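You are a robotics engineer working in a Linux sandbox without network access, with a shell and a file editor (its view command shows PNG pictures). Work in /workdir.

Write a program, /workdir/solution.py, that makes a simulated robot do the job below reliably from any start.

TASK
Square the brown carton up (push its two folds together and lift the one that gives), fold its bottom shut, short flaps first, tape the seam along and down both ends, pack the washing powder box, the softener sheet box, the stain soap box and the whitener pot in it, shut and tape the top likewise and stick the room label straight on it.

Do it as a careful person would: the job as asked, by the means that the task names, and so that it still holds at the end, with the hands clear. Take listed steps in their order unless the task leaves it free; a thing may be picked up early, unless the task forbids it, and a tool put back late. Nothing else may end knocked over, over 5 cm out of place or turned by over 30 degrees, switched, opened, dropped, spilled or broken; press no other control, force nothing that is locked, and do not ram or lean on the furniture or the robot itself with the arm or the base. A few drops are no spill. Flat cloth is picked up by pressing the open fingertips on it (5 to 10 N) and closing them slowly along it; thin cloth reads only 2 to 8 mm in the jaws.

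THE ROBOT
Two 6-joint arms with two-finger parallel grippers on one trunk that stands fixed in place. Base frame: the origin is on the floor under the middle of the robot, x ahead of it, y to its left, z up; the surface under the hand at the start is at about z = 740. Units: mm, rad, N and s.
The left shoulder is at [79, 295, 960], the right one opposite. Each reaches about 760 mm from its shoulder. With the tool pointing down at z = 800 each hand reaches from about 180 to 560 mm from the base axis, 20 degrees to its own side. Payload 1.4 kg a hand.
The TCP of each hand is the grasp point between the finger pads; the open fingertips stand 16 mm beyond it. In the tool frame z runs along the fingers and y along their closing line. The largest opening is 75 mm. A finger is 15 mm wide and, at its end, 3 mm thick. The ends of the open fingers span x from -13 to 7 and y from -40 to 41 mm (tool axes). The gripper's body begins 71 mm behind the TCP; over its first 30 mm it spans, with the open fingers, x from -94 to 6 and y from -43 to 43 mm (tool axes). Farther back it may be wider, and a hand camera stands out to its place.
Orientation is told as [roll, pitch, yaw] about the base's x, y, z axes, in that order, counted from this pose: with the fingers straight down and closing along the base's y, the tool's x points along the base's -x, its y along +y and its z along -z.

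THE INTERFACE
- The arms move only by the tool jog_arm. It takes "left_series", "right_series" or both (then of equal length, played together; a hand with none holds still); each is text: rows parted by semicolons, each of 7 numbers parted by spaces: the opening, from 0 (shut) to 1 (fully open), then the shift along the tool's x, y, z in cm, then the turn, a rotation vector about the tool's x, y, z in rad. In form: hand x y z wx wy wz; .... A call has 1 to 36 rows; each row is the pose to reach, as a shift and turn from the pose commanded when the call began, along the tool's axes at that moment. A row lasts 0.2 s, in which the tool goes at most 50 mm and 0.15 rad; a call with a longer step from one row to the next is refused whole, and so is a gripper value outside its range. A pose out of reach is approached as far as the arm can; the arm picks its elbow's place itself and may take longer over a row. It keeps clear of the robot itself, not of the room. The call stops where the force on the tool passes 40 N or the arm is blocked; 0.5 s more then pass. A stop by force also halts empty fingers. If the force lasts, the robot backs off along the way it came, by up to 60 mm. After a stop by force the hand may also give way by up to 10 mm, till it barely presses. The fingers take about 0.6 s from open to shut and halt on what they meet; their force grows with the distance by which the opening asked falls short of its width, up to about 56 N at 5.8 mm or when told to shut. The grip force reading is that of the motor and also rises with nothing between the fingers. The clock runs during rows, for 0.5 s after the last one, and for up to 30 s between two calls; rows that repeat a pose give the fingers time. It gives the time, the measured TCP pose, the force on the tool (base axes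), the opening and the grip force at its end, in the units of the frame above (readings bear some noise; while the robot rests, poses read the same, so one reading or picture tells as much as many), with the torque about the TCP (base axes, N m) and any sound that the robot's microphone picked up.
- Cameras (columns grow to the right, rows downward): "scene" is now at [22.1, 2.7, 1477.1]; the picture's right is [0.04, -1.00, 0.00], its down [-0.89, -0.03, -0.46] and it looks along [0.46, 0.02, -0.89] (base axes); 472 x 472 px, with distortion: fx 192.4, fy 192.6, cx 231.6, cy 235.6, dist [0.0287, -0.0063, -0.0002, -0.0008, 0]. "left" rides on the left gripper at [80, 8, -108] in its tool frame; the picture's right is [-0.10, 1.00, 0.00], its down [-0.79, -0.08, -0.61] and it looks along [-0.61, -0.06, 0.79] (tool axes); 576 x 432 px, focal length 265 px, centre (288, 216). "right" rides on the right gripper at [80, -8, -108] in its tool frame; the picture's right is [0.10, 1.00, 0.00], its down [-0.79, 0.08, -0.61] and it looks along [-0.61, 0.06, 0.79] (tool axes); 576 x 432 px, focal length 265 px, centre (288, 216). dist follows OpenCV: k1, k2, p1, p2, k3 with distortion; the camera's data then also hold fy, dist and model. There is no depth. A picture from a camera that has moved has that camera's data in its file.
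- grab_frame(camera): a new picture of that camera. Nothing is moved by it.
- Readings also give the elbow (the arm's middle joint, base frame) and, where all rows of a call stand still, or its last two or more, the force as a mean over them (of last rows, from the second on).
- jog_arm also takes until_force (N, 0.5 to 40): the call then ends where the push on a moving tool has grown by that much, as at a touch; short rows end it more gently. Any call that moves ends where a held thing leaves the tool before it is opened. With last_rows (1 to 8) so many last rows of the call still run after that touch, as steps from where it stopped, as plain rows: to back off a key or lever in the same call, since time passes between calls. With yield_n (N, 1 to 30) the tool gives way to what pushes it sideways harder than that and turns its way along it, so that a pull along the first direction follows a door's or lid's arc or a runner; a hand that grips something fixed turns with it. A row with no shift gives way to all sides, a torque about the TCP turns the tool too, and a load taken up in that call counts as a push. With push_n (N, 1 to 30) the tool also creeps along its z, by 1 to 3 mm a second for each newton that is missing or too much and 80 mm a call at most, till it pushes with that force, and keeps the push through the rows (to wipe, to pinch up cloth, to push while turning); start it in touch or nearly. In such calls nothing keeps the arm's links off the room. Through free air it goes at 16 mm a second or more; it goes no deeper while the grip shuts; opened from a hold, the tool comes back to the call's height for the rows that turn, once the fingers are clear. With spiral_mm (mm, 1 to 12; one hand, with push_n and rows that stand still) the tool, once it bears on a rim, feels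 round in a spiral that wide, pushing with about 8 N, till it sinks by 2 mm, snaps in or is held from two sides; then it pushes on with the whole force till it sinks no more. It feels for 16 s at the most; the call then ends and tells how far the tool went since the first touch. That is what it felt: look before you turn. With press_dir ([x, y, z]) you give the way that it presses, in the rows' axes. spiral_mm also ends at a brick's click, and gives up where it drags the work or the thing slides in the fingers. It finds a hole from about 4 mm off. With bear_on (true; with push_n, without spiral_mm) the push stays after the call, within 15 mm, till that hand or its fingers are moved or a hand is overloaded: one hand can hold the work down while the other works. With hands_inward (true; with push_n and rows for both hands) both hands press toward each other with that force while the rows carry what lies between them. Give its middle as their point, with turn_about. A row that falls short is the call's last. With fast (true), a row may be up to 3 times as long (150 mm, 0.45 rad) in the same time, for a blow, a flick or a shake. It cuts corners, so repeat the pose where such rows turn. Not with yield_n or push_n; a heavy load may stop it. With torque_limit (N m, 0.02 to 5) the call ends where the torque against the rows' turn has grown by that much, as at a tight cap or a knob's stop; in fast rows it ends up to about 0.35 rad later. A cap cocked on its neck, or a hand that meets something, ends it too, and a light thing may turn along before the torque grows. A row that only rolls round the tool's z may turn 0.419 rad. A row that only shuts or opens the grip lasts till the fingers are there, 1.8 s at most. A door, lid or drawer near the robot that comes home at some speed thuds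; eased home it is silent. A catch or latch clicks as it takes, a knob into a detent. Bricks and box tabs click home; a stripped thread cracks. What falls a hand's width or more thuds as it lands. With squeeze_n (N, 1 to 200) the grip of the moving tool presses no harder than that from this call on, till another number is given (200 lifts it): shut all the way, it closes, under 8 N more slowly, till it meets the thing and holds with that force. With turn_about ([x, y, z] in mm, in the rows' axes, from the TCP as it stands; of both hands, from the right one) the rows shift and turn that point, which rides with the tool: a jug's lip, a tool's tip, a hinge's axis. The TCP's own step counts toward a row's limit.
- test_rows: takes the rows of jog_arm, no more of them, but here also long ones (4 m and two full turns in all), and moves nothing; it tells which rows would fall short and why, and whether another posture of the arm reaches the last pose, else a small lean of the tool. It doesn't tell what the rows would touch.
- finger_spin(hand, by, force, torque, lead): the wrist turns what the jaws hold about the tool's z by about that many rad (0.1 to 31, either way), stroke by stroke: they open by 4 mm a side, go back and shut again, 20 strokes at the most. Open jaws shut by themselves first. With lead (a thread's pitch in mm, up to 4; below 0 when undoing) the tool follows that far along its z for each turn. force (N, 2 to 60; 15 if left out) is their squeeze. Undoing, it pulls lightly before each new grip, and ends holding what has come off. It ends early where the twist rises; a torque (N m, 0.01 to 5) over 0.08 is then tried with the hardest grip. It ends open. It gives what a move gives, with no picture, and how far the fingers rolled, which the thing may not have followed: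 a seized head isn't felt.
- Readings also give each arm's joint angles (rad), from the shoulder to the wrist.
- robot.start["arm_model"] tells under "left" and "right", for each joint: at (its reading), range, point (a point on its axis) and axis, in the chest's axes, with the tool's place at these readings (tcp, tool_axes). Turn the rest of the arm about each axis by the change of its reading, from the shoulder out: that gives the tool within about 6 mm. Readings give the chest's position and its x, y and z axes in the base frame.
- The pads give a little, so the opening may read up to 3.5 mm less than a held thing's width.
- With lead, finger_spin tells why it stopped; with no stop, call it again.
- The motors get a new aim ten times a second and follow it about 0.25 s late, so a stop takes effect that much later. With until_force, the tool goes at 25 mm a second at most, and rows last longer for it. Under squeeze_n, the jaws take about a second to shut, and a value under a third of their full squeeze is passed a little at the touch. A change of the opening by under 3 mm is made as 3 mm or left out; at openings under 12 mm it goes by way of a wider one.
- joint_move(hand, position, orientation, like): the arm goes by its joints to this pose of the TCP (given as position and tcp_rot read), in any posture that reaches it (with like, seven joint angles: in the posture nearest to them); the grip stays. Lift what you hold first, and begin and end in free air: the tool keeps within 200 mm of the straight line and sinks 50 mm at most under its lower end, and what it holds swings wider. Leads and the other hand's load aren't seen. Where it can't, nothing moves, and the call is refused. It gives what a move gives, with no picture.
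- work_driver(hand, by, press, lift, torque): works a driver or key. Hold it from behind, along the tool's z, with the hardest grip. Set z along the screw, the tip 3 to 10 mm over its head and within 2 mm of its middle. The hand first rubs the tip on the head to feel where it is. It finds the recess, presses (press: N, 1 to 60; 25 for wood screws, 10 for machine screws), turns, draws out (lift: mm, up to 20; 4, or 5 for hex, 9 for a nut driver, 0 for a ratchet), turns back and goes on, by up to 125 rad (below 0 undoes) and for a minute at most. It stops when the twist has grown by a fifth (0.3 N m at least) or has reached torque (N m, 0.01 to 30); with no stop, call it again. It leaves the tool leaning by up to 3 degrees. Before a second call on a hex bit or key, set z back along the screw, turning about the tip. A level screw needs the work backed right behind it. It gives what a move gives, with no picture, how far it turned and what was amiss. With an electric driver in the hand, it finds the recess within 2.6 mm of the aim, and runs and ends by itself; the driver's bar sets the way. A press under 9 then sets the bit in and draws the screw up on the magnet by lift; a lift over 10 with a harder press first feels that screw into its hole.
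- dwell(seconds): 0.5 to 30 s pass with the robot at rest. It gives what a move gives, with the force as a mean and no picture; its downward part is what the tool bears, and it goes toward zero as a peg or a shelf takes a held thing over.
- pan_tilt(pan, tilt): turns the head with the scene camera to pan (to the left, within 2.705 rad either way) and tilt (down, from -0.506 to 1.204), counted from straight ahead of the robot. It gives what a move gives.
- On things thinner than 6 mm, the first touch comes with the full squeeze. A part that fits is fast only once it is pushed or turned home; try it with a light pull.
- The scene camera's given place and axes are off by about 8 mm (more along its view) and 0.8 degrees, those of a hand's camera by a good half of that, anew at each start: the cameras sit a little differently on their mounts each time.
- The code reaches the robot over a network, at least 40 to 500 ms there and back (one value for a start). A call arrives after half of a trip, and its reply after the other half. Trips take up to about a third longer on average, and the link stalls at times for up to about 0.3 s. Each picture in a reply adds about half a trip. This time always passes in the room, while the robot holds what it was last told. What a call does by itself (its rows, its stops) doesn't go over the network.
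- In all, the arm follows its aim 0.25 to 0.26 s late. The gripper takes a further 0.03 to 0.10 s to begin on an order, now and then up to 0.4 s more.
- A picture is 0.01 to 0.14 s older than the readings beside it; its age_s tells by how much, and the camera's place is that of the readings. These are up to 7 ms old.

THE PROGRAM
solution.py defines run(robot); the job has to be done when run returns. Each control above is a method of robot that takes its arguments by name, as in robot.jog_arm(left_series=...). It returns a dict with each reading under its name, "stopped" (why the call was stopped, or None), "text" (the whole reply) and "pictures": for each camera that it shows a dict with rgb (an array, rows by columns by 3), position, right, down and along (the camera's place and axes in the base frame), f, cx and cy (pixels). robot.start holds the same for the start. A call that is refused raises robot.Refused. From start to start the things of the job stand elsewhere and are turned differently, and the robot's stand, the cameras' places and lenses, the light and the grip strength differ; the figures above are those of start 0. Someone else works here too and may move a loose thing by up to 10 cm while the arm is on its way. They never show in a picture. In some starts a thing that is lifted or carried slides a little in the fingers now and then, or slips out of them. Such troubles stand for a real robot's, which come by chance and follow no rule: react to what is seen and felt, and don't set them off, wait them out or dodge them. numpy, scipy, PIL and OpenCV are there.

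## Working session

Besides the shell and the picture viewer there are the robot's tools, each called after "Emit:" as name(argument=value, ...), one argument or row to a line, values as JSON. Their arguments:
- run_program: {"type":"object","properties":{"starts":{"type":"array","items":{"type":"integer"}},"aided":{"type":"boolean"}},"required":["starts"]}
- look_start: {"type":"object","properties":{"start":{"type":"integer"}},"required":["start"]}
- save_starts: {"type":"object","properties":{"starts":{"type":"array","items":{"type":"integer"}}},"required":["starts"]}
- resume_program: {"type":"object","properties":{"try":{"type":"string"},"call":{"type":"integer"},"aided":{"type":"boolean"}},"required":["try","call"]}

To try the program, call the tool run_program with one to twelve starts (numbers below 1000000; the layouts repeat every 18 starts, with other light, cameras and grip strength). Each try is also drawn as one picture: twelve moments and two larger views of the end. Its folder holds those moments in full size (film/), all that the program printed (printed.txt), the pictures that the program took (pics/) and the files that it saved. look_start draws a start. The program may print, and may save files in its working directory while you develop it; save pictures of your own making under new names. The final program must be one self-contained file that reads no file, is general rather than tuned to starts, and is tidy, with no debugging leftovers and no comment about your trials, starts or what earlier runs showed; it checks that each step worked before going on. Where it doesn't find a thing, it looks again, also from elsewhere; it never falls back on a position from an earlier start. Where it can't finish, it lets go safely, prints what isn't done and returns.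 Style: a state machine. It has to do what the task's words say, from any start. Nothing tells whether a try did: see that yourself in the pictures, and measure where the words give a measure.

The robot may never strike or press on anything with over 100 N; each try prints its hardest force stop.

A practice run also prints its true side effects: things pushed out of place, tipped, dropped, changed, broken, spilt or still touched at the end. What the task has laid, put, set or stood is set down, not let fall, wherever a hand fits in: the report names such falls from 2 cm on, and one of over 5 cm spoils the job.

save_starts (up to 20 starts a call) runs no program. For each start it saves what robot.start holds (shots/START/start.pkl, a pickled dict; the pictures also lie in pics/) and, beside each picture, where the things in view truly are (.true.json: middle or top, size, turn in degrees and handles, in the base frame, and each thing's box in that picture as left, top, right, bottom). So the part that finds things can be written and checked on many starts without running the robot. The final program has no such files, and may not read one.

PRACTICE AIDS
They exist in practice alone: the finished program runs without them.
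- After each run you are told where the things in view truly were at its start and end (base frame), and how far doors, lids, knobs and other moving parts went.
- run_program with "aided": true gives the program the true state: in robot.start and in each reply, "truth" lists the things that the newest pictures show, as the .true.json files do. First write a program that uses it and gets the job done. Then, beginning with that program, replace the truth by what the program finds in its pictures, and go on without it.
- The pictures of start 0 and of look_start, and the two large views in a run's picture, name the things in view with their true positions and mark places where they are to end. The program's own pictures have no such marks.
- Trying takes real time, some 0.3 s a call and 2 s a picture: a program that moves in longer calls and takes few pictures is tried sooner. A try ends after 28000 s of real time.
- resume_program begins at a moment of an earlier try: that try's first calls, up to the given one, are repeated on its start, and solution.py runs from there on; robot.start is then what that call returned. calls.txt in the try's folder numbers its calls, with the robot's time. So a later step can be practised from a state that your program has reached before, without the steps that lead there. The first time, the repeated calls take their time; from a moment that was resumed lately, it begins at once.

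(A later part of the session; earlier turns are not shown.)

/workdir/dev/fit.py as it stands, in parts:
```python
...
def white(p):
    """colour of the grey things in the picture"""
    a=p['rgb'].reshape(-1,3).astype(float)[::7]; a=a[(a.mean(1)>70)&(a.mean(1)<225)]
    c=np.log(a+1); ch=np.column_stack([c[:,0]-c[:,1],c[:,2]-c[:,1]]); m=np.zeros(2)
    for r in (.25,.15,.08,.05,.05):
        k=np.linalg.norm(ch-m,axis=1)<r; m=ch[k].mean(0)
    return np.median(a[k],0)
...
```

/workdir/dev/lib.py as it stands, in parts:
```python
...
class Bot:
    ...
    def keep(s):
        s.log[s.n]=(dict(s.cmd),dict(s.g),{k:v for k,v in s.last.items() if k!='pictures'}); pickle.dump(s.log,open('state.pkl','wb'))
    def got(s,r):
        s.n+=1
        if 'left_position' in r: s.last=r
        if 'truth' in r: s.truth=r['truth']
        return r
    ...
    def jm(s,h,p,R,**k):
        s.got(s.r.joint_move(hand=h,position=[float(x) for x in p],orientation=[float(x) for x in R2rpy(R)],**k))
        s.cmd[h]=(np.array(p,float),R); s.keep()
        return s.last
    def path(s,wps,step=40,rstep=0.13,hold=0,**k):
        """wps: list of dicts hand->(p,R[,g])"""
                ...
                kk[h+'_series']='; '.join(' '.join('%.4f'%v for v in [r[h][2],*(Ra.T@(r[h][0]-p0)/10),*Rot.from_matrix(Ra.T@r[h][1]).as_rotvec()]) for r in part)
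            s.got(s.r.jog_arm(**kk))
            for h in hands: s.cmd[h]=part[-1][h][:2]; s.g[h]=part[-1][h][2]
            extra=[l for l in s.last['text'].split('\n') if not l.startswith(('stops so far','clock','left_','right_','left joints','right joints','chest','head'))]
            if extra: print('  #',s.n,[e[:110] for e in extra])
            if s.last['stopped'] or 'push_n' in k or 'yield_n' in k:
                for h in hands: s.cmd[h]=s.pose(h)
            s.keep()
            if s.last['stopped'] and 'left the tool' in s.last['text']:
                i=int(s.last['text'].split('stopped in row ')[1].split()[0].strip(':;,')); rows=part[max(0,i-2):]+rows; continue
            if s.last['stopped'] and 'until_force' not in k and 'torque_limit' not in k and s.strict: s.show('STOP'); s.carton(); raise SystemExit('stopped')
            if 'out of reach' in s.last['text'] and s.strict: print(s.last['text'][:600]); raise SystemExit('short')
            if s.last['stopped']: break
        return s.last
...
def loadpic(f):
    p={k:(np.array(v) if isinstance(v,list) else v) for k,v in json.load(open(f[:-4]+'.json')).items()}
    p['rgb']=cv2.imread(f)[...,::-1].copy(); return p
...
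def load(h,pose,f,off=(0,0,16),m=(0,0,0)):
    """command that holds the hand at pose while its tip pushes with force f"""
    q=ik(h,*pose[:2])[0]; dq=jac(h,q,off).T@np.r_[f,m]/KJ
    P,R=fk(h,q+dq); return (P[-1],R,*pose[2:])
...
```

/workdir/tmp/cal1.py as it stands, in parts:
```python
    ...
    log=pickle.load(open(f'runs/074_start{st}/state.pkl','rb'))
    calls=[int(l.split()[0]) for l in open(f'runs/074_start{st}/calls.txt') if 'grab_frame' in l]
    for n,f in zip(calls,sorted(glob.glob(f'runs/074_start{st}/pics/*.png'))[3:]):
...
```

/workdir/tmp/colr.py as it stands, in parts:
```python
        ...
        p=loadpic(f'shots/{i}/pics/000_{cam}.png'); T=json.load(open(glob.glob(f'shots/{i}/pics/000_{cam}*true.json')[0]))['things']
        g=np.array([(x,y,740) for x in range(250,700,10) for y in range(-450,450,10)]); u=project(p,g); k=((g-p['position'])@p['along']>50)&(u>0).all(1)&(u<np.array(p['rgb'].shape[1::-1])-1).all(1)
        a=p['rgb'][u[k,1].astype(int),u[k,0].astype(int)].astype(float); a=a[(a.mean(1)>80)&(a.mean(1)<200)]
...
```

View /workdir/tmp/m.png

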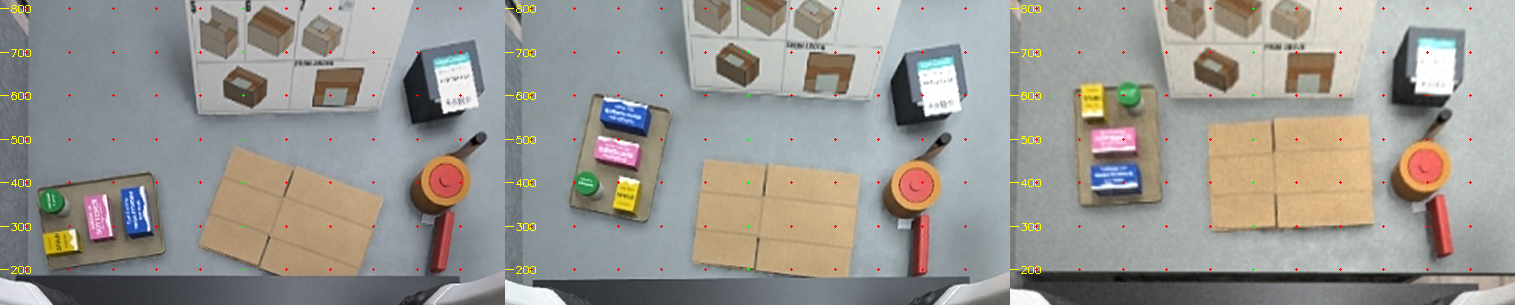

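```bash
mkdir -p /workdir/src; cd /workdir; cat > src/a_core.py <<'E'
"""Square, fold, tape, pack, shut, tape and label a carton with two arms.

Lengths are in mm, forces in N, joint angles in rad and all other angles in degrees.
"""
import copy
import itertools
from dataclasses import dataclass, field, replace

import cv2
import numpy as np
from scipy.ndimage import gaussian_filter1d, map_coordinates


class Trouble(Exception):
    """A step did not do what it should."""


# ---------------------------------------------------------------- geometry

def vec(*values):
    return np.array(values, float)


def unit(v):
    return np.asarray(v, float) / np.linalg.norm(v)


def norm(v):
    return float(np.linalg.norm(v))


def ramp(value, start, end):
    """0 up to start, 1 from end on, linear between."""
    return min(1.0, max(0.0, (value - start) / (end - start)))


def wrap(degrees, period=360):
    return (degrees + period / 2) % period - period / 2


def cos(degrees):
    return np.cos(np.radians(degrees))


def sin(degrees):
    return np.sin(np.radians(degrees))


def heading(v):
    return float(np.degrees(np.arctan2(v[1], v[0])))


def rx(a):
    c, s = cos(a), sin(a)
    return np.array([[1, 0, 0], [0, c, -s], [0, s, c]])


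def ry(a):
    c, s = cos(a), sin(a)
    return np.array([[c, 0, s], [0, 1, 0], [-s, 0, c]])


def rz(a):
    c, s = cos(a), sin(a)
    return np.array([[c, -s, 0], [s, c, 0], [0, 0, 1]])


def from_rotvec(w):
    return cv2.Rodrigues(np.asarray(w, float))[0]


def to_rotvec(R):
    return cv2.Rodrigues(np.ascontiguousarray(R))[0].ravel()


def frame(z, x):
    """Axes with the given z and an x as near to the given one as can be."""
    z = unit(z)
    x = unit(x - z * (x @ z))
    return np.column_stack([x, np.cross(z, x), z])


def grid(*axes):
    return np.array(list(itertools.product(*axes)), float)


EX, EY, UP = np.eye(3)
LEVEL = np.eye(3)
DOWN = np.diag([-1.0, 1.0, -1.0])
TABLE = 740.0


def tool(roll=0, pitch=0, yaw=0):
    return rz(yaw) @ ry(pitch) @ rx(roll) @ DOWN


def pointing(azimuth, dip, roll=0):
    """Tool axes with the fingers towards azimuth and dip below level; roll 0 has the camera below."""
    return rz(azimuth) @ ry(dip - 90) @ DOWN @ rz(roll)


# ---------------------------------------------------------------- arms

JOINT_LOW = vec(-2.58, -1.535, 0.035, -1.535, 0.035, -2.059)
JOINT_HIGH = vec(3.019, 2.059, 3.054, 1.535, 3.106, 2.059)
STIFFNESS = vec(80, 80, 80, 11, 11, 11)
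FRICTION = vec(7, 17, 18, 18, 17, 19) / 1000
PLAY = vec(3, 1, 0, 0, 2, 2.7) / 1000
UPPER_ARM, FOREARM, FOREARM_RISE, WRIST_DROP = 264, 245, 60, 74
WRIST_TO_TCP = vec(44, 0, 166.3)
TIP = vec(0, 0, 16)
OPEN, CLOSED, PINCH = 75.0, 1.5, 0.0


def finger(gap, side=1):
    """The end of one finger's pad in the tool frame."""
    return vec(0, side * gap / 2, 16)


def chain(side, q):
    """The joints' places and axes, the TCP and the tool's axes at joint angles q."""
    a = np.degrees(q)
    swing = rz(-side * a[0])
    base = vec(60, 300 * side, 960)
    shoulder = base + 20 * swing[:, 0]
    elbow = shoulder + swing @ ry(a[1]) @ vec(0, 0, UPPER_ARM)
    fore = elbow + swing @ ry(a[1] + a[2] - 90) @ vec(FOREARM, 0, FOREARM_RISE)
    link = swing @ ry(a[1] + a[2] + a[3] - 180)
    wrist = fore - WRIST_DROP * link[:, 2]
    hand = link @ rx(side * (a[4] - 90))
    R = hand @ rz(side * a[5]) @ DOWN
    places = np.array([base, shoulder, elbow, fore, wrist, wrist])
    axes = np.array([-side * UP, swing[:, 1], swing[:, 1], swing[:, 1], side * link[:, 0], side * hand[:, 2]])
    return places, axes, wrist + R @ WRIST_TO_TCP, R


def joints_for(side, p, R):
    """Joint angles for a tool pose, and how far they stay from their limits."""
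    wrist = p - R @ WRIST_TO_TCP - vec(60, 300 * side, 960)
    swing = heading(wrist)
    local = rz(-swing) @ R
    tilt = np.arcsin(np.clip(local[1, 2], -1, 1))
    pitch = np.arctan2(-local[0, 2], -local[2, 2])
    rest = (ry(np.degrees(pitch)) @ rx(np.degrees(tilt))).T @ local @ DOWN
    out = np.hypot(wrist[0], wrist[1]) - 20 + WRIST_DROP * np.sin(pitch)
    up = wrist[2] + WRIST_DROP * np.cos(pitch)
    span, lower = np.hypot(out, up), np.hypot(FOREARM, FOREARM_RISE)
    bend = np.arccos(np.clip((span ** 2 - UPPER_ARM ** 2 - lower ** 2) / (2 * UPPER_ARM * lower), -1, 1))
    shoulder = np.arctan2(out, up) - np.arctan2(lower * np.sin(bend), UPPER_ARM + lower * np.cos(bend))
    elbow = bend - np.arctan2(FOREARM, FOREARM_RISE)
    q = vec(-side * np.radians(swing), shoulder, elbow + np.pi / 2, pitch - shoulder - elbow + np.pi / 2,
            side * tilt + np.pi / 2, side * np.arctan2(rest[1, 0], rest[0, 0]))
    return q, min((q - JOINT_LOW).min(), (JOINT_HIGH - q).min(), (UPPER_ARM + lower - span) / 60)


@dataclass
class Aim:
    """A pose of the TCP, an opening (None keeps it) and the force and torque that the hand exerts."""
    p: np.ndarray
    R: np.ndarray
    gap: float = None
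    load: np.ndarray = field(default_factory=lambda: np.zeros(6))

    def at(self, point):
        return self.p + self.R @ point

    def shifted(self, by, **changes):
        return replace(self, p=self.p + by, **changes)

    def slack(self, **changes):
        return replace(self, load=np.zeros(6), **changes)

    def towards(self, other, t):
        R = self.R @ from_rotvec(to_rotvec(self.R.T @ other.R) * t)
        return Aim(self.p + (other.p - self.p) * t, R, other.gap, self.load + (other.load - self.load) * t)


def put(place, R, gap=None, force=(0, 0, 0), point=TIP):
    """The aim that has a point of the tool at a place, pushing there with a force."""
    lever = R @ point
    return Aim(place - lever, R, gap, np.r_[force, np.cross(lever / 1000, force)])


class Arm:
    """One arm: its calibration, and the commands that make its soft joints go where they should."""

    def __init__(self, name, side, reading):
        self.name, self.side = name, side
        self.offset, self.mount = np.zeros(6), np.zeros(6)
        self.friction = FRICTION.copy()
        self.way = np.zeros(6)
        self.weight, self.weight_at = 0.0, np.zeros(3)
        self.carried = np.zeros((0, 3))
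        self.read(reading)
        self.start_afresh(self.width)

    def read(self, reading):
        self.q = np.delete(reading[self.name + '_joint angles'], 2)
        self.told = vec(*reading[self.name + '_position']), vec(*reading[self.name + '_tcp_rot'])
        self.width = reading[self.name + '_grip_width']
        self.squeeze = reading[self.name + '_grasp_force']

    def start_afresh(self, gap):
        """Take the pose that is read as the one that is commanded."""
        self.sent = self.told[0], tool(*np.degrees(self.told[1]))
        self.aim = replace(self.now(), gap=gap)
        self.turned_at = self.q + self.offset

    def now(self):
        _, _, p, R = chain(self.side, self.q + self.offset - PLAY * self.way)
        return Aim(p, R, self.width)

    def command(self, aim):
        """The pose to ask for so that the hand truly gets to the aim, against load and friction."""
        q = joints_for(self.side, aim.p, aim.R)[0]
        places, axes, _, _ = chain(self.side, q)
        moments = (np.cross(aim.p - places, aim.load[:3]) / 1000 + aim.load[3:]
                   + np.cross(aim.at(self.weight_at) - places, self.weight * UP) / 1000)
        q = q + (axes * moments).sum(1) / STIFFNESS
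        gone = q - self.turned_at
        moved = (gone * self.way > 0) | (np.abs(gone) > 0.003)
        self.way = np.where(moved, np.sign(gone), self.way)
        self.turned_at = np.where(moved, q, self.turned_at)
        q = q - self.offset + (0.9 * self.friction + PLAY) * self.way
        return chain(self.side, np.clip(q, JOINT_LOW + 0.005, JOINT_HIGH - 0.005))[2:]

    def camera(self):
        return vec(80, 8 * self.side, -108)

    def hand_parts(self, aim):
        """Convex sets of points that enclose the fingers, the body, the wrist and the camera."""
        half = (self.width if aim.gap is None else aim.gap) / 2
        parts = [FINGER * (1, s, 1) + (0, s * half, 0) for s in (1, -1)]
        parts += [BODY, WRIST, CAMERA_BOX + self.camera()]
        if len(self.carried):
            parts.append(self.carried)
        return [aim.p + part @ aim.R.T for part in parts]

    def link_balls(self, aim):
        q = joints_for(self.side, aim.p, aim.R)[0]
        places = chain(self.side, q)[0]
        return np.vstack([np.column_stack([np.linspace(places[i], places[i + 1], 7), np.full(7, radius)])
                          for i, radius in ((1, 42), (2, 36), (3, 36))])

    def balls(self, aim):
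        """The arm as balls: x, y, z and radius. The part at the shoulder is left out."""
        hand = np.vstack(self.hand_parts(aim))
        return np.vstack([self.link_balls(aim)[3:], np.column_stack([hand, np.zeros(len(hand))])])

    def room(self, aim, blocks):
        """How freely the arm holds an aim: the least of its clearances and joint margins, in mm."""
        balls = self.balls(aim)
        gaps = [(block.distance(balls[:, :3]) - balls[:, 3]).min() for block in blocks]
        return min([150 * joints_for(self.side, aim.p, aim.R)[1]] + gaps)


FINGER = np.array([(x, y, z) for z in (16, 5, -12, -30, -55, -71) for k in [min(1, (16 - z) / 71)]
                   for x in (7, -3 - 27 * k, -13 - 52 * k) for y in (0, 3 + 22 * k)])
BODY = grid((-94, -44, 6), (-43, 0, 43), (-101, -86, -71))
WRIST = np.array([(-44 + 33 * cos(a), 33 * sin(a), z) for a in range(0, 360, 45) for z in (-120, -145, -170, -195)])
CAMERA_BOX = np.vstack([grid((-15, 15), (-15, 15), (-28, 0)) @ ry(-38).T, [(-25, 0, -10), (-50, 0, -17)]])


@dataclass
class Block:
    """A box that the arms keep away from."""
    centre: np.ndarray
    R: np.ndarray
    half: np.ndarray

    @staticmethod
    def between(low, high):
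        low, high = vec(*low), vec(*high)
        return Block((low + high) / 2, LEVEL, (high - low) / 2)

    def distance(self, points):
        d = np.abs((points - self.centre) @ self.R) - self.half
        return np.linalg.norm(np.maximum(d, 0), axis=1) + np.minimum(d.max(1), 0)


PLATFORM = Block.between((-300, -430, 600), (152, 430, 892))
MAST = Block.between((-85, -35, 890), (5, 35, 1600))
TABLE_TOP = Block.between((0, -900, 600), (1200, 900, TABLE))
LOW_THINGS = Block.between((0, -900, 600), (1200, 900, TABLE + 75))


def ball_gap(a, b):
    return (np.linalg.norm(a[:, None, :3] - b[None, :, :3], axis=2) - a[:, None, 3] - b[None, :, 3]).min()

E
cat > src/b_see.py <<'E'

# ---------------------------------------------------------------- pictures

# Colours are log(red / green) and log(blue / green), counted from the table's grey.
BROWN, RED, ORANGE = (0.21, -0.28), (0.78, -0.06), (0.56, -0.51)
BLUE, PINK, YELLOW, GREEN = (-0.4, 0.5), (0.45, 0.25), (0.17, -1.3), (-0.75, -0.52)
CARD_FACE = 'lit card'


class View:
    """A picture with its camera; hidden marks the pixels in which the robot sees itself."""

    def __init__(self, picture):
        self.rgb = picture['rgb'].astype(np.float32)
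        self.position = vec(*picture['position'])
        self.axes = np.column_stack([picture['right'], picture['down'], picture['along']])
        self.focal = vec(picture['f'], picture.get('fy', picture['f']))
        self.middle = vec(picture['cx'], picture['cy'])
        self.dist = vec(*picture.get('dist', np.zeros(5)))
        self.hidden = np.zeros(self.rgb.shape[:2], np.uint8)
        self.white = np.full(3, 150.0)
        self.shares = {}

    def posed(self, position, axes):
        view = copy.copy(self)
        view.position, view.axes = position, axes
        return view

    def nudged(self, by):
        """With the camera shifted (mm) and turned (mrad) along its own axes."""
        return self.posed(self.position + self.axes @ by[:3], self.axes @ from_rotvec(by[3:] / 1000))

    def depth(self, points):
        return (points - self.position) @ self.axes[:, 2]

    def project(self, points):
        local = (np.atleast_2d(points) - self.position) @ self.axes
        x, y = (local[:, :2] / np.maximum(local[:, 2:], 5)).T
        if self.dist.any():
            k1, k2, p1, p2, _ = self.dist
            r2 = np.minimum(x * x + y * y, 4)
            gain = 1 + k1 * r2 + k2 * r2 * r2
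            x, y = (x * gain + 2 * p1 * x * y + p2 * (r2 + 2 * x * x),
                    y * gain + p1 * (r2 + 2 * y * y) + 2 * p2 * x * y)
        return self.middle + self.focal * np.column_stack([x, y])

    def on_level(self, pixels, z):
        """Where the rays through these pixels meet the height z."""
        flat = ((np.atleast_2d(pixels) - self.middle) / self.focal).reshape(-1, 1, 2)
        flat = cv2.undistortPoints(flat, np.eye(3), self.dist).reshape(-1, 2)
        rays = np.column_stack([flat, np.ones(len(flat))]) @ self.axes.T
        return self.position + rays * (z - self.position[2]) / np.minimum(rays[:, 2:], -1e-3)

    def paint(self, faces):
        mask = np.zeros(self.hidden.shape, np.uint8)
        for face in faces:
            cv2.fillConvexPoly(mask, np.round(self.project(face) * 8).astype(np.int32), 1, shift=3)
        return mask

    def hide(self, solids, margin):
        for points in solids:
            points = points[self.depth(points) > 15]
            if len(points) > 2:
                cv2.fillConvexPoly(self.hidden, cv2.convexHull(self.project(points).astype(np.int32)), 1)
        self.hidden = cv2.dilate(self.hidden, np.ones((2 * margin + 1,) * 2, np.uint8))

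    def sample(self, image, pixels, outside=0.0):
        return map_coordinates(image, [pixels[..., 1], pixels[..., 0]], order=1, cval=outside, output=np.float32)

    def sees(self, points):
        return (self.sample(self.hidden, self.project(points), 1) < 0.01) & (self.depth(points) > 15)

    def table_colours(self):
        points = grid(range(230, 700, 10), range(-450, 450, 10), [TABLE])
        pixels = self.project(points[self.sees(points)]).astype(int)
        return self.rgb[pixels[:, 1], pixels[:, 0]]

    def chroma(self):
        logs = np.log(self.rgb / self.white.astype(np.float32) + 0.05)
        return logs[..., ::2] - logs[..., 1:2]

    def brightness(self):
        return (self.rgb / self.white.astype(np.float32)).mean(2)

    def share(self, colour):
        """How much of a colour each pixel has, from 0 to about 1."""
        if colour not in self.shares:
            if colour == CARD_FACE:
                share = self.share(BROWN) * np.minimum(self.brightness(), 1)
            else:
                chroma, strength = self.chroma(), norm(colour)
                along = chroma @ vec(*colour) / strength
                across = np.abs(chroma @ vec(-colour[1], colour[0])) / strength
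                share = np.clip(along / strength, 0, 1) * np.clip(2 - across / (0.04 + 0.25 * np.abs(along)), 0, 1)
            self.shares[colour] = share.astype(np.float32)
        return self.shares[colour]

    def patches(self, colour, z, least):
        """The patches of a colour that cover at least so many mm2 at height z, as points on that level."""
        mask = ((self.share(colour) > 0.6) & (self.hidden == 0)).astype(np.uint8)
        count, labels, stats, _ = cv2.connectedComponentsWithStats(mask, connectivity=4)
        found = []
        for label in np.nonzero(stats[1:, cv2.CC_STAT_AREA] >= 12)[0] + 1:
            points = self.on_level(np.argwhere(labels == label)[:, ::-1].astype(float), z)
            middle = points.mean(0)
            area = cv2.contourArea(cv2.convexHull(points[:, :2].astype(np.float32)))
            if area >= least and 120 < middle[0] < 800 and abs(middle[1]) < 650:
                found.append((area, points))
        return [points for _, points in sorted(found, key=lambda item: -item[0])]


def table_grey(views):
    """The colour that the bare table has in these pictures of one camera."""
    colours = np.vstack([view.table_colours() for view in views])
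    colours = colours[(colours.mean(1) > 80) & (colours.mean(1) < 225)]
    chroma = np.log(colours[:, ::2] + 1) - np.log(colours[:, 1:2] + 1)
    centre = vec(-0.06, 0.03)
    for radius in (0.2, 0.15, 0.08, 0.05, 0.04):
        near = np.linalg.norm(chroma - centre, axis=1) < radius
        centre = chroma[near].mean(0)
    return np.median(colours[near], axis=0)


class Edges:
    """Points on the outline of some faces, each paired with the nearest edge of a colour in the picture."""

    def __init__(self, view, faces, colour, reach):
        corners = view.project(np.vstack(faces))
        spots, first = [], 0
        for face in faces:
            for i in range(len(face)):
                a, b = first + i, first + (i + 1) % len(face)
                count = int(np.clip(norm(corners[b] - corners[a]) / 6, 1, 20))
                spots += [(a, b, (k + 0.5) / count) for k in range(count)]
            first += len(face)
        a, b, t = np.array(spots).T
        self.a, self.b, self.t = a.astype(int), b.astype(int), t[:, None]
        pixels = self.pixels(view, faces)
        normal = (corners[self.b] - corners[self.a])[:, ::-1] * (1, -1)
        normal /= np.linalg.norm(normal, axis=1, keepdims=True) + 1e-9
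        painted = view.paint(faces)
        ahead, behind = (view.sample(painted, pixels + s * normal, 1) for s in (2, -2))
        normal *= np.sign(behind - ahead)[:, None]
        keep = (np.minimum(ahead, behind) < 0.05) & (np.maximum(ahead, behind) > 0.5)
        keep &= view.sample(view.hidden, pixels, 1) < 0.01
        self.expected = int(keep.sum())

        steps = np.arange(-reach - 2, reach + 2.1, 0.5)
        lines = pixels[:, None] + steps[:, None] * normal[:, None]
        fall = -2 * gaussian_filter1d(view.sample(view.share(colour), lines), 2, axis=1, order=1)
        fall[view.sample(view.hidden, lines + 2 * normal[:, None], 1) > 0.01] = 0
        best = 3 + (fall * np.exp(-0.5 * (steps / reach) ** 2))[:, 3:-3].argmax(1)
        before, peak, after = (fall[np.arange(len(best)), best + k] for k in (-1, 0, 1))
        keep &= (peak > 0.07) & (peak >= before) & (peak >= after) & (before * after > 0)
        offset = steps[best] + 0.25 * (before - after) / np.minimum(before - 2 * peak + after, -1e-9)
        self.a, self.b, self.t, self.normal = self.a[keep], self.b[keep], self.t[keep], normal[keep]
        self.found = (pixels + offset[:, None] * normal)[keep]

    def pixels(self, view, faces):
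        corners = np.vstack(faces)
        return view.project(corners[self.a] * (1 - self.t) + corners[self.b] * self.t)

    def misses(self, view, faces):
        return ((self.pixels(view, faces) - self.found) * self.normal).sum(1)


@dataclass
class Fit:
    x: np.ndarray
    matched: int
    expected: int

    def good(self, share=0.6, least=25):
        return self.matched >= max(least, share * self.expected)


def fit_outlines(scene, guess, spread, reaches, also=None):
    """Fit parameters x so that the outlines of scene(x), a list of (view, faces, colour), lie on the edges seen.

    spread is how far x may be from the guess, reaches are the search widths (px) of the rounds, and also(x)
    may give further misses.
    """
    guess, spread = np.asarray(guess, float), np.asarray(spread, float)
    x = guess.copy()
    for reach in reaches:
        edges = [Edges(*item, reach) for item in scene(x)]

        def misses(values):
            parts = [e.misses(view, faces) for e, (view, faces, _) in zip(edges, scene(values))]
            return np.concatenate(parts + ([also(values)] if also else []))

        now = misses(x)
        slopes = np.column_stack([(misses(x + step) - now) * 100 for step in np.diag(spread) / 100])
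        step, noise = np.zeros(len(x)), max(1.2, reach / 4)
        for _ in range(6):
            weights = 1 / (1 + ((now + slopes @ step) / noise) ** 2) / noise ** 2
            step = -np.linalg.solve(slopes.T @ (weights[:, None] * slopes) + np.eye(len(x)),
                                    slopes.T @ (weights * now) + (x - guess) / spread)
        x = x + step * spread
    return Fit(x, int((np.abs(misses(x)) < 1.6).sum()), sum(e.expected for e in edges))


def best_overlap(scene, candidates):
    """The candidate whose faces cover most of their colour and least else."""
    def gain(x):
        total = 0.0
        for view, faces, colour in scene(x):
            inside = (view.paint(faces) > view.hidden)
            total += (view.share(colour)[inside] - 0.5).sum() / view.focal[0] ** 2
        return total
    return max(candidates, key=gain)


def fingertips(views):
    """The pixels of the two open fingertips, which stay dark in all pictures of one hand's camera."""
    brightest = np.max([view.rgb.mean(2) for view in views], axis=0)
    tips = []
    for left in (175, 321):
        window = brightest[150:225, left:left + 80]
        dark = window < (np.percentile(window, 70) + np.percentile(window, 4)) / 2
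        labels = cv2.connectedComponents(dark.astype(np.uint8))[1]
        rows, columns = np.nonzero(labels == np.bincount(labels[-1], dark[-1]).argmax())
        tips.append((left + columns[rows <= rows.min() + 3].mean(), 150 + rows.min()))
    return np.array(tips)


# ---------------------------------------------------------------- shapes

LONG, SHORT, HEIGHT, FLAP, CARD = 220.0, 150.0, 96.0, 75.0, 3.3
NEAR, FAR, RIGHT, LEFT = range(4)


def placed(faces, origin, R):
    return [origin + face @ R.T for face in faces]


def strip(half, y0, z0, y1, z1):
    return np.array([(-half, y0, z0), (half, y0, z0), (half, y1, z1), (-half, y1, z1)])


FLAT_TOP = [strip(121.5, 183.5, 8, 36, 12.5), strip(124.5, 36, 12.5, -185, 12.5)]


def flat_faces(x, y, yaw):
    """The upper side of the flat carton; its short wall lies on the left."""
    return placed(FLAT_TOP, vec(x, y, TABLE), rz(yaw))


@dataclass
class Carton:
    """The opened carton: x runs along its long walls, z along the tube, and the flaps count from straight."""
    centre: np.ndarray
    R: np.ndarray
    corner: float = 90.0
    upper: tuple = (0, 0, 0, 0)
    lower: tuple = (0, 0, 0, 0)

    @property
    def yaw(self):
        return heading(self.R[:, 0])

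    def at(self, x, y, z):
        return self.centre + self.R @ vec(x, y, z)

    def wall(self, index):
        """The middle of a wall, its outward normal and its half length along it, in the carton's axes."""
        along = vec(sin(self.corner), cos(self.corner), 0)
        sign = 1 if index in (FAR, LEFT) else -1
        if index in (NEAR, FAR):
            return sign * along * LONG / 2, sign * EX, EY * SHORT / 2
        return sign * EY * SHORT / 2, sign * np.cross(UP, along), along * LONG / 2

    def faces(self):
        faces = []
        for index in range(4):
            middle, normal, half = self.wall(index)
            rise = UP * HEIGHT / 2
            middle = middle + normal * CARD / 2
            faces.append(np.array([middle - half - rise, middle + half - rise, middle + half + rise,
                                   middle - half + rise]))
            for sign, angle in ((1, self.upper[index]), (-1, self.lower[index])):
                hinge = middle + sign * (rise + UP * CARD * sin(angle) * (index in (RIGHT, LEFT)))
                end = hinge + FLAP * (sign * UP * cos(angle) - normal * sin(angle))
                faces.append(np.array([hinge - half, hinge + half, end + half, end - half]))
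        return placed(faces, self.centre, self.R)

    def panels(self):
        blocks = []
        for a, b, _, d in self.faces():
            R = np.column_stack([unit(b - a), unit(d - a), unit(np.cross(b - a, d - a))])
            blocks.append(Block((b + d) / 2, R, vec(norm(b - a) / 2, norm(d - a) / 2, 1)))
        return blocks

    def bulk(self):
        points = (np.vstack(self.faces()) - self.centre) @ self.R
        low, high = points.min(0), points.max(0)
        return Block(self.centre + self.R @ (low + high) / 2, self.R, (high - low) / 2)

    def flap_point(self, index, inward, up, along=0):
        """A point given from the middle of an upper flap's hinge; along counts to the left or ahead."""
        middle, normal, half = self.wall(index)
        return self.at(*(middle - normal * (inward + CARD / 2) + UP * (HEIGHT / 2 + up) + unit(half) * along))

    def flap_push(self, index, inward, up):
        """The direction that turns an upper flap shut at that point."""
        return self.R @ unit(-self.wall(index)[1] * up - UP * max(inward, 0))

E
cat > src/c_rig.py <<'E'

# ---------------------------------------------------------------- the robot

ROW_SHIFT, ROW_TURN, ROWS_PER_CALL = 48.0, 0.145, 36
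HEAD_TILT = 1.1


class Rig:
    """Moves both arms in true coordinates and takes pictures with the true camera poses."""

    def __init__(self, robot):
        self.robot = robot
        self.left, self.right = Arm('left', 1, robot.start), Arm('right', -1, robot.start)
        self.arms = {'left': self.left, 'right': self.right}
        self.scene_error = np.zeros(6)
        self.whites = {}
        self.fixed = [PLATFORM, MAST]
        self.heard = []
        self.unsure = set()

    def call(self, control, **arguments):
        try:
            reply = getattr(self.robot, control)(**arguments)
        except self.robot.Refused as refusal:
            raise Trouble(f'{control} was refused: {refusal}')
        if 'left_position' in reply:
            for arm in self.arms.values():
                arm.read(reply)
        self.heard += [line for line in reply['text'].split('\n') if line.startswith('heard')]
        return reply

    def wait(self, seconds):
        self.call('dwell', seconds=seconds)

    def move(self, pace=40, rows=1, hold=1, **aims):
        """Go straight from aim to aim, by at most pace mm a row and in at least so many rows for each."""
        aims = {name: way if isinstance(way, list) else [way] for name, way in aims.items()}
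        last = {name: self.arms[name].aim for name in aims}
        steps = []
        for targets in zip(*aims.values()):
            targets = {name: replace(aim, gap=last[name].gap) if aim.gap is None else aim
                       for name, aim in zip(aims, targets)}
            count = max([rows] + [int(np.ceil(max(norm(aim.p - last[name].p) / pace,
                                                  norm(to_rotvec(last[name].R.T @ aim.R)) / 0.12)))
                                  for name, aim in targets.items()])
            steps += [{name: last[name].towards(aim, (k + 1) / count) for name, aim in targets.items()}
                      for k in range(count)]
            last = targets
        self.play(steps + steps[-1:] * hold)

    def play(self, steps):
        """Send steps, each a dict of aims, as rows."""
        for step in steps:
            for name, aim in step.items():
                if joints_for(self.arms[name].side, aim.p, aim.R)[1] < -0.12:
                    raise Trouble(f'the {name} hand cannot reach {np.round(aim.p)}')
        for _ in range(8):
            steps = self.send(steps)
            if not steps:
                return
        raise Trouble('the arms keep stopping')

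    def send(self, steps):
        """Play steps and give back those that are left after a harmless stop."""
        arms = [self.arms[name] for name in steps[0]]
        rows, last = [], [Aim(*arm.sent) for arm in arms]
        for index, step in enumerate(steps):
            poses = [Aim(*arm.command(step[arm.name]), step[arm.name].gap) for arm in arms]
            count = int(max(max(norm(b.p - a.p) / ROW_SHIFT, norm(to_rotvec(a.R.T @ b.R)) / ROW_TURN)
                            for a, b in zip(last, poses))) + 1
            rows += [(index, [a.towards(b, (k + 1) / count) for a, b in zip(last, poses)]) for k in range(count)]
            last = poses
        for first in range(0, len(rows), ROWS_PER_CALL):
            part = rows[first:first + ROWS_PER_CALL]
            series = {}
            for i, arm in enumerate(arms):
                p, R = arm.sent
                series[arm.name + '_series'] = '; '.join(
                    ' '.join(f'{value:.5f}' for value in (min(1, poses[i].gap / OPEN), *((poses[i].p - p) @ R / 10),
                                                          *to_rotvec(R.T @ poses[i].R))) for _, poses in part)
            reply = self.call('jog_arm', **series)
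            for arm, pose in zip(arms, part[-1][1]):
                arm.sent, arm.aim = (pose.p, pose.R), steps[part[-1][0]][arm.name]
            if 'out of reach' in reply['text']:
                self.unsure.update(arm.name for arm in arms)
            if reply['stopped']:
                for arm in arms:
                    arm.start_afresh(arm.aim.gap)
                    self.unsure.add(arm.name)
                if 'left the tool' not in reply['text']:
                    raise Trouble(f'the arm was stopped: {reply["stopped"]}')
                row = int(reply['text'].split('stopped in row ')[1].split()[0].strip(':;,'))
                return steps[part[min(row, len(part)) - 1][0]:]
        return []

    def follow(self, point=TIP, rows=2, repeats=0, gain=0.6, limit=30, **aims):
        """Go through aims one call each, making up for the distance by which a point of each hand lags."""
        extra = {name: np.zeros(3) for name in aims}
        stations = list(zip(*aims.values()))
        for index, targets in enumerate(stations + stations[-1:] * repeats):
            self.move(rows=rows, hold=0, **{name: aim.shifted(extra[name]) for name, aim in zip(aims, targets)})
            worst = 0
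            for name, aim in zip(aims, targets):
                lag = aim.at(point) - self.arms[name].now().at(point)
                extra[name] = np.clip(extra[name] + gain * lag, -limit, limit)
                worst = max(worst, norm(lag))
            if index >= len(stations) - 1 and worst < 3:
                break

    def resync(self, arm):
        """Make sure which pose the robot takes as commanded."""
        self.call('joint_move', hand=arm.name, position=arm.told[0].tolist(), orientation=arm.told[1].tolist(),
                  like=np.insert(arm.q, 2, 0).tolist())
        self.unsure.discard(arm.name)

    def route(self, arm, stations, count):
        """Aims along straight lines in joint angles."""
        angles = np.array([joints_for(arm.side, aim.p, aim.R)[0] for aim in stations])
        way = np.r_[0, np.cumsum(np.abs(np.diff(angles, axis=0) * (2.5, 2.5, 2, 1, 1, 1)).max(1) + 1e-6)]
        count = count or max(2, int(way[-1] / 0.11) + 1)
        return [Aim(*chain(arm.side, vec(*(np.interp(s, way, column) for column in angles.T)))[2:], stations[-1].gap)
                for s in np.linspace(0, way[-1], count + 1)[1:]]

    def plan(self, goals, blocks):
        """Routes that keep clear of the blocks and of the other arm, and by how much they fall short of that."""
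        blocks = self.fixed + blocks
        starts = {name: arm.aim.slack() for name, arm in self.arms.items()}

        def rooms(step):
            poses = {**starts, **step}
            apart = ball_gap(*(self.arms[name].balls(poses[name]) for name in poses))
            return [apart] + [self.arms[name].room(aim, blocks) for name, aim in step.items()]

        needed = np.minimum(25, np.minimum(rooms({name: starts[name] for name in goals}), rooms(goals)) - 4)
        best = None
        for rise, fall, aside in ((0, 0, 0), (70, 0, 0), (0, 70, 0), (70, 70, 0), (60, 60, 110), (140, 140, 0),
                                  (120, 120, 200), (0, 120, 200), (120, 0, 200)):
            stations = {}
            for name, goal in goals.items():
                out = EY * self.arms[name].side * aside
                stations[name] = [starts[name], starts[name].shifted(UP * rise + out * (rise > 0)),
                                  goal.shifted(UP * fall + out * (fall > 0)), goal]
            count = max(len(self.route(self.arms[name], way, 0)) for name, way in stations.items())
            routes = {name: self.route(self.arms[name], way, count) for name, way in stations.items()}
            spare = min((rooms(dict(zip(routes, step))) - needed).min() for step in zip(*routes.values()))
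            if best is None or spare > best[0]:
                best = spare, routes
            if spare >= 0:
                break
        return best

    def travel(self, blocks, **goals):
        """Bring hands through free air to their goals."""
        for name in self.unsure & set(goals):
            arm = self.arms[name]
            arm.start_afresh(arm.aim.gap)
            self.resync(arm)
        spare, routes = self.plan(goals, blocks)
        if spare < -12 and len(goals) > 1:
            for name in sorted(goals, key=lambda n: -self.plan({n: goals[n]}, blocks)[0]):
                self.travel(blocks, **{name: goals[name]})
        elif spare < -20:
            raise Trouble(f'no free way for the {list(goals)[0]} hand')
        else:
            self.move(pace=45, **routes)

    def snap(self, camera):
        """A picture as the robot gives it, with the robot's own parts marked."""
        view = View(self.call('grab_frame', camera=camera)['pictures'][camera])
        if camera == 'scene':
            seen = view.nudged(self.scene_error)
        else:
            arm = self.arms[camera]
            _, _, p, R = chain(arm.side, arm.q)
            view.angles = arm.q - PLAY * arm.way
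            view.mounted = (view.position - p) @ R, R.T @ view.axes
            seen = self.hand_view(arm, view, arm.offset, arm.mount)
        solids = [grid(np.linspace(-100, 150, 6), np.linspace(-425, 425, 30), (860, 890))]
        for arm in self.arms.values():
            now = arm.now()
            solids += arm.hand_parts(now)[:4 if arm.name == camera else 5]
            for link in arm.link_balls(now).reshape(3, 7, 4)[:0 if arm.name == camera else 3]:
                solids.append((link[:, None, :3] + link[:, None, 3:] * grid(*[(-0.8, 0.8)] * 3)).reshape(-1, 3))
        seen.hide(solids, 2 if camera == 'scene' else 6)
        seen.white = self.whites.get(camera, seen.white)
        return seen

    @staticmethod
    def hand_view(arm, view, offset, mount):
        _, _, p, R = chain(arm.side, view.angles + offset)
        return view.posed(p + R @ view.mounted[0], R @ view.mounted[1]).nudged(mount)

    @staticmethod
    def looking(arm, target, R, distance, angle=17):
        """The aim that shows a target to the hand's camera, clear of the fingers."""
        return put(target, R, OPEN, point=arm.camera() + distance * vec(-sin(angle), 0, cos(angle)))

    def parked(self, name):
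        side = self.arms[name].side
        return Aim(vec(230, 480 * side, 1000), tool(0, 0, 40 * side))

E
cat > tmp/t.py <<'E'
import sys,glob,json,pickle
exec(''.join(open(f).read() for f in sorted(glob.glob('/workdir/src/[abc]_*.py'))))
sys.path.insert(0,'/workdir/dev'); import lib
q=vec(.3,.2,1.5,1.2,1.4,.4)
for h,s in (('left',1),('right',-1)):
    P,A,p,R=chain(s,q); P2,R2=lib.fk(h,q); print(p-P2[-1],abs(R-R2).max(),joints_for(s,p,R)[0]-q)
    J=lib.jac(h,q); print(abs(J[3:].T-A).max(),abs(J[:3].T-np.cross(A,p-P)/1000).max())
for st in (4,12,15):
    for h in ('left','right'):
        V=[View(lib.loadpic(f)) for f in sorted(glob.glob(f'/workdir/runs/074_start{st}/pics/*{h}.png'))[1:]]
        print(st,h,[fingertips(V[i:i+6]).ravel().round(1).tolist() for i in (0,6,12)],table_grey(V[:6]),table_grey(V[6:12]))
E
python tmp/t.py
```

```text
[ 0. -0. -0.] 5.551115123125783e-16 [-0. -0.  0. -0.  0. -0.]
2.300670765009727e-11 1.5573608095897917e-06
[ 0.  0. -0.] 5.551115123125783e-16 [-0. -0.  0. -0.  0. -0.]
2.300670765009727e-11 1.5573608095897917e-06
4 left [[211.0, 192.0, 356.7, 180.0], [211.1, 192.0, 356.6, 180.0], [210.9, 192.0, 356.6, 180.0]] [132. 150. 164.] [140. 159. 174.]
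4 right [[218.8, 178.0, 353.5, 189.0], [218.8, 178.0, 353.4, 189.0], [218.6, 178.0, 353.4, 189.0]] [151. 166. 178.] [151. 167. 179.]
12 left [[225.1, 193.0, 362.0, 181.0], [225.1, 193.0, 362.0, 181.0], [225.3, 193.0, 362.0, 181.0]] [153. 165. 170.] [153. 165. 170.]
12 right [[212.0, 177.0, 350.2, 188.0], [212.0, 177.0, 350.2, 188.0], [212.0, 177.0, 350.2, 188.0]] [167. 176. 179.] [163. 172. 175.]
15 left [[215.3, 185.0, 363.0, 171.0], [215.5, 184.0, 362.9, 171.0], [215.5, 184.0, 362.9, 171.0]] [160. 166. 163.] [146. 152. 149.]
15 right [[230.0, 181.0, 372.5, 193.0], [230.0, 180.0, 372.9, 193.0], [230.3, 180.0, 372.5, 193.0]] [153. 161. 158.] [149. 158. 155.]
```

```bash
cd /workdir; cat > tmp/t.py <<'E'
import sys,glob,json,pickle
exec(''.join(open(f).read() for f in sorted(glob.glob('/workdir/src/[abc]_*.py'))))
sys.path.insert(0,'/workdir/dev'); import lib
from scipy.optimize import least_squares
O=[]
for i in range(18):
    S=pickle.load(open(f'shots/{i}/start.pkl','rb'))
    for h,s in (('left',1),('right',-1)):
        v=View(S['pictures'][h]); a=Arm(h,s,S); n=a.now()
        try: t=fingertips([v])
        except Exception as e: continue
        pr=v.project(np.array([n.at(vec(4,-39,16)),n.at(vec(4,39,16))])); d=(t-pr).ravel()
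        if abs(d[1]-d[3])<4 and abs(d).max()<22: O.append((d[0]/2+d[2]/2,d[1]/2+d[3]/2,d[2]-d[0],a.width))
O=np.array(O); print(len(O),O.mean(0),O.std(0),np.median(O,0)); print(pr)
E
python tmp/t.py
```

```text
20 [ 1.3 -1.1  0.4 75. ] [6.5 4.3 5.1 0.1] [ 0.3 -0.6  0.7 75. ]
[[216.  179.9]
 [357.8 191.7]]
```

```bash
cd /workdir; cat > tmp/t.py <<'E'
import sys,glob,json,pickle,time
exec(''.join(open(f).read() for f in sorted(glob.glob('/workdir/src/[abc]_*.py'))))
sys.path.insert(0,'/workdir/dev'); import lib
np.set_printoptions(precision=1,suppress=True,linewidth=200)
POSE={4:(312.3,-118.5,-20),12:(325.9,-60.4,-7),15:(437.6,-88.0,2)}
class Fake:
    def __init__(s,st): s.log=pickle.load(open(f'runs/074_start{st}/state.pkl','rb')); s.start=s.log[1][2]
    def grab_frame(s,camera): return dict(s.log[s.n][2],pictures={camera:lib.loadpic(s.f)},text='')
for st in POSE:
    rb=Fake(st); rig=Rig(rb); views={'left':[],'right':[],'scene':[]}
    calls=[int(l.split()[0]) for l in open(f'runs/074_start{st}/calls.txt') if 'grab_frame' in l]
    for n,f in zip(calls,sorted(glob.glob(f'runs/074_start{st}/pics/*.png'))[3:]):
        h=f.split('_')[-1][:-4]; rb.n,rb.f=n,f
        if h!='scene': a=rig.arms[h]; a.way=np.sign(lib.ik(h,*rb.log[n][0][h])[0]-lib.q6(rb.log[n][2],h))
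        views[h].append(rig.snap(h))
    views['scene']=views['scene'][:1]
    for h in views:
        w=table_grey(views[h])
        for v in views[h]: v.white=w
    tips={h:fingertips(views[h]) for h in rig.arms}
    for sel,free in ((slice(0,18),1),(slice(0,6),0),(slice(6,12),0),(slice(12,18),0)):
        def scene(x):
            d=x[33:]; faces=placed([strip(121.5+d[0],183.5+d[1],8+d[2],36,12.5+d[3]),strip(124.5+d[4],36,12.5+d[3],-185-d[1],12.5+d[3])],vec(x[0],x[1],TABLE),rz(x[2]))
            o=[(views['scene'][0].nudged(x[3:9]),faces,CARD_FACE)]
            for k,(h,a) in enumerate(rig.arms.items()): o+=[(rig.hand_view(a,v,x[9+12*k:15+12*k]/1000,x[15+12*k:21+12*k]),faces,CARD_FACE) for v in views[h][sel]]
            return o
        def also(x):
            o=[]
            for k,(h,a) in enumerate(rig.arms.items()):
                v=views[h][0]; o.append((v.posed(*v.mounted).nudged(x[15+12*k:21+12*k]).project(np.array([(4.3,-39.1,16),(4.3,39.1,16)]))-tips[h]).ravel())
            return np.tile(np.concatenate(o),12)
        t=time.time(); g=np.r_[np.array(POSE[st])+(10,-10,2),np.zeros(35)]
        f=fit_outlines(scene,g,np.r_[20,20,5,4,4,6,8,8,8,([25]*6+[2.5,2.5,4,5,5,5])*2,[3 if free else .01]*5],(40,30,20,12,8,5,3,3),also); x=f.x
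        print(st,f.matched,f.expected,'%.1fs'%(time.time()-t),'pose',x[:3]-POSE[st],'L',x[9:21],'R',x[21:33],x[33:] if free else '',abs(also(x)).max().round(1))
    print(x[3:9])
    ims=[]
    for v,faces,_ in scene(x)[:7]:
        im=v.rgb[...,::-1].astype(np.uint8).copy(); im[v.hidden>0]//=2; im[...,0][v.hidden>0]+=100
        for q in faces: cv2.polylines(im,[np.int32(v.project(q)*8)],True,(0,255,0),1,cv2.LINE_AA,3)
        ims.append(cv2.resize(im,(400,300)))
cv2.imwrite('tmp/m.png',np.vstack([np.hstack(ims[:3]),np.hstack(ims[3:6])]))
E
python tmp/t.py
```

```text
4 1714 2523 2.3s pose [-1.9  7.7  1.6] L [-30.8   3.4  27.3  27.9   3.7 -22.9   2.1  -0.8   1.6  -8.6   0.8  -2.4] R [  6.9  16.7  -9.2  -9.9 -36.4 -33.5   0.8   2.3  -9.9  -1.8   0.5   2.2] [-2.5 -2.4 -1.8  1.1 -1.7] 0.9
4 697 902 0.5s pose [6.5 3.7 0.8] L [-33.2   8.4  16.9  24.7  18.3 -42.    2.2  -0.1   2.4  -3.5  -0.   -2.6] R [-13.7   4.7 -12.1  -8.9 -35.3 -39.8   1.    2.9 -10.7   2.   -0.4   2.5]  0.5
4 636 848 0.5s pose [2.  2.7 1. ] L [-27.4   0.1  15.5  32.7   8.8 -31.8   1.5   0.8   2.7   2.7   4.4  -1.3] R [ -8.1   4.7 -11.8  -3.9 -35.6 -39.4   0.9   2.8  -9.8   1.9  -0.6   2.9]  0.4
4 660 856 0.5s pose [6.8 5.4 0.2] L [-39.   21.2 -14.5  51.6   3.4 -53.4   2.6   0.2   3.   -0.9  -2.6  -2.9] R [-27.6  -2.   -2.  -15.  -40.9 -36.9   0.    2.5 -10.   -0.6   5.4   3.4]  0.3
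[ 1.3 -3.7 -3.4 11.2  5.7  0. ]
12 1961 2644 2.0s pose [-9.2  2.5  0.2] L [  3.8  -1.1  18.8  15.9  28.1 -27.3  -4.1   2.4  -9.7   6.4   1.6   3.2] R [ -4.3  -3.    6.8  23.8  -9.6 -14.1   4.2   2.   -5.7  -4.8   2.9   2.7] [-2.2 -1.3  1.1  2.3 -1. ] 2.6
12 752 889 0.6s pose [-5.5  1.6 -0.8] L [  4.9   7.1  15.6  11.   38.2 -39.6  -4.6   2.8 -11.5   6.7   1.    4.3] R [-14.3  -8.9  10.8  20.9 -10.1  -9.    4.4   2.4  -5.   -2.1   2.3   1.8]  4.3
12 709 897 0.6s pose [-3.2 -0.1 -0.2] L [ -1.7  -1.5  12.3  15.4  29.5 -39.5  -3.5   3.5  -6.9  14.3   1.6   3.4] R [-18.2 -15.8  19.6  11.6  -8.3 -20.3   3.9   2.8  -5.6   0.    4.9   3.6]  0.5
12 739 944 0.6s pose [-3.1 -1.1 -0.5] L [ -5.7  13.5 -12.1  31.8  26.5 -45.8  -2.2   4.   -6.5  17.6  -6.9   1.5] R [-24.8 -15.5  23.4  10.5 -11.2 -21.9   4.    2.2  -6.5  -3.3   4.1   3. ]  0.9
[ 0.  -2.9 -7.8  9.5  0.5  5.7]
15 2083 2728 2.7s pose [ 6.1 -1.   0.2] L [-20.6  15.1  -1.9 -13.7 -33.2   8.3   0.4   6.    0.5   6.9  -2.3   3.7] R [  0.8  -0.4   2.7 -22.7  39.5  26.9  -7.5  -1.1  -1.9  -1.4   2.7  -1.3] [-1.4 -0.9 -2.1 -1.8 -0.3] 4.5
15 743 943 0.6s pose [ 8.7  0.3 -0.2] L [-22.9   9.4   2.9 -16.5 -28.5   2.6   0.8   6.   -0.4   4.8  -3.9   5.5] R [  1.2  -6.3   2.6 -21.9  38.8  27.1  -7.4  -1.4  -0.7  -3.   -0.3  -1. ]  5.3
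15 722 892 0.5s pose [ 9.  -1.8 -0.6] L [-21.9  -5.5  17.3 -24.1 -32.6 -12.7  -1.2   6.1   4.7  11.2   1.5   4. ] R [ -3.9 -13.7   7.  -23.3  40.   33.9  -8.   -0.6   0.    3.6   3.    0.8]  0.4
15 747 970 0.5s pose [ 8.4 -1.4 -0.3] L [-29.4   9.5  -5.3 -10.9 -40.9 -10.4  -0.9   6.3   4.2  11.7  -1.7   4.3] R [ -5.5 -13.9  12.3 -26.4  38.7  25.   -7.7  -1.3  -1.2  -1.8   0.6   1.1]  0.8
[ 2.1 -8.   5.7 21.8  5.4  2.1]
```

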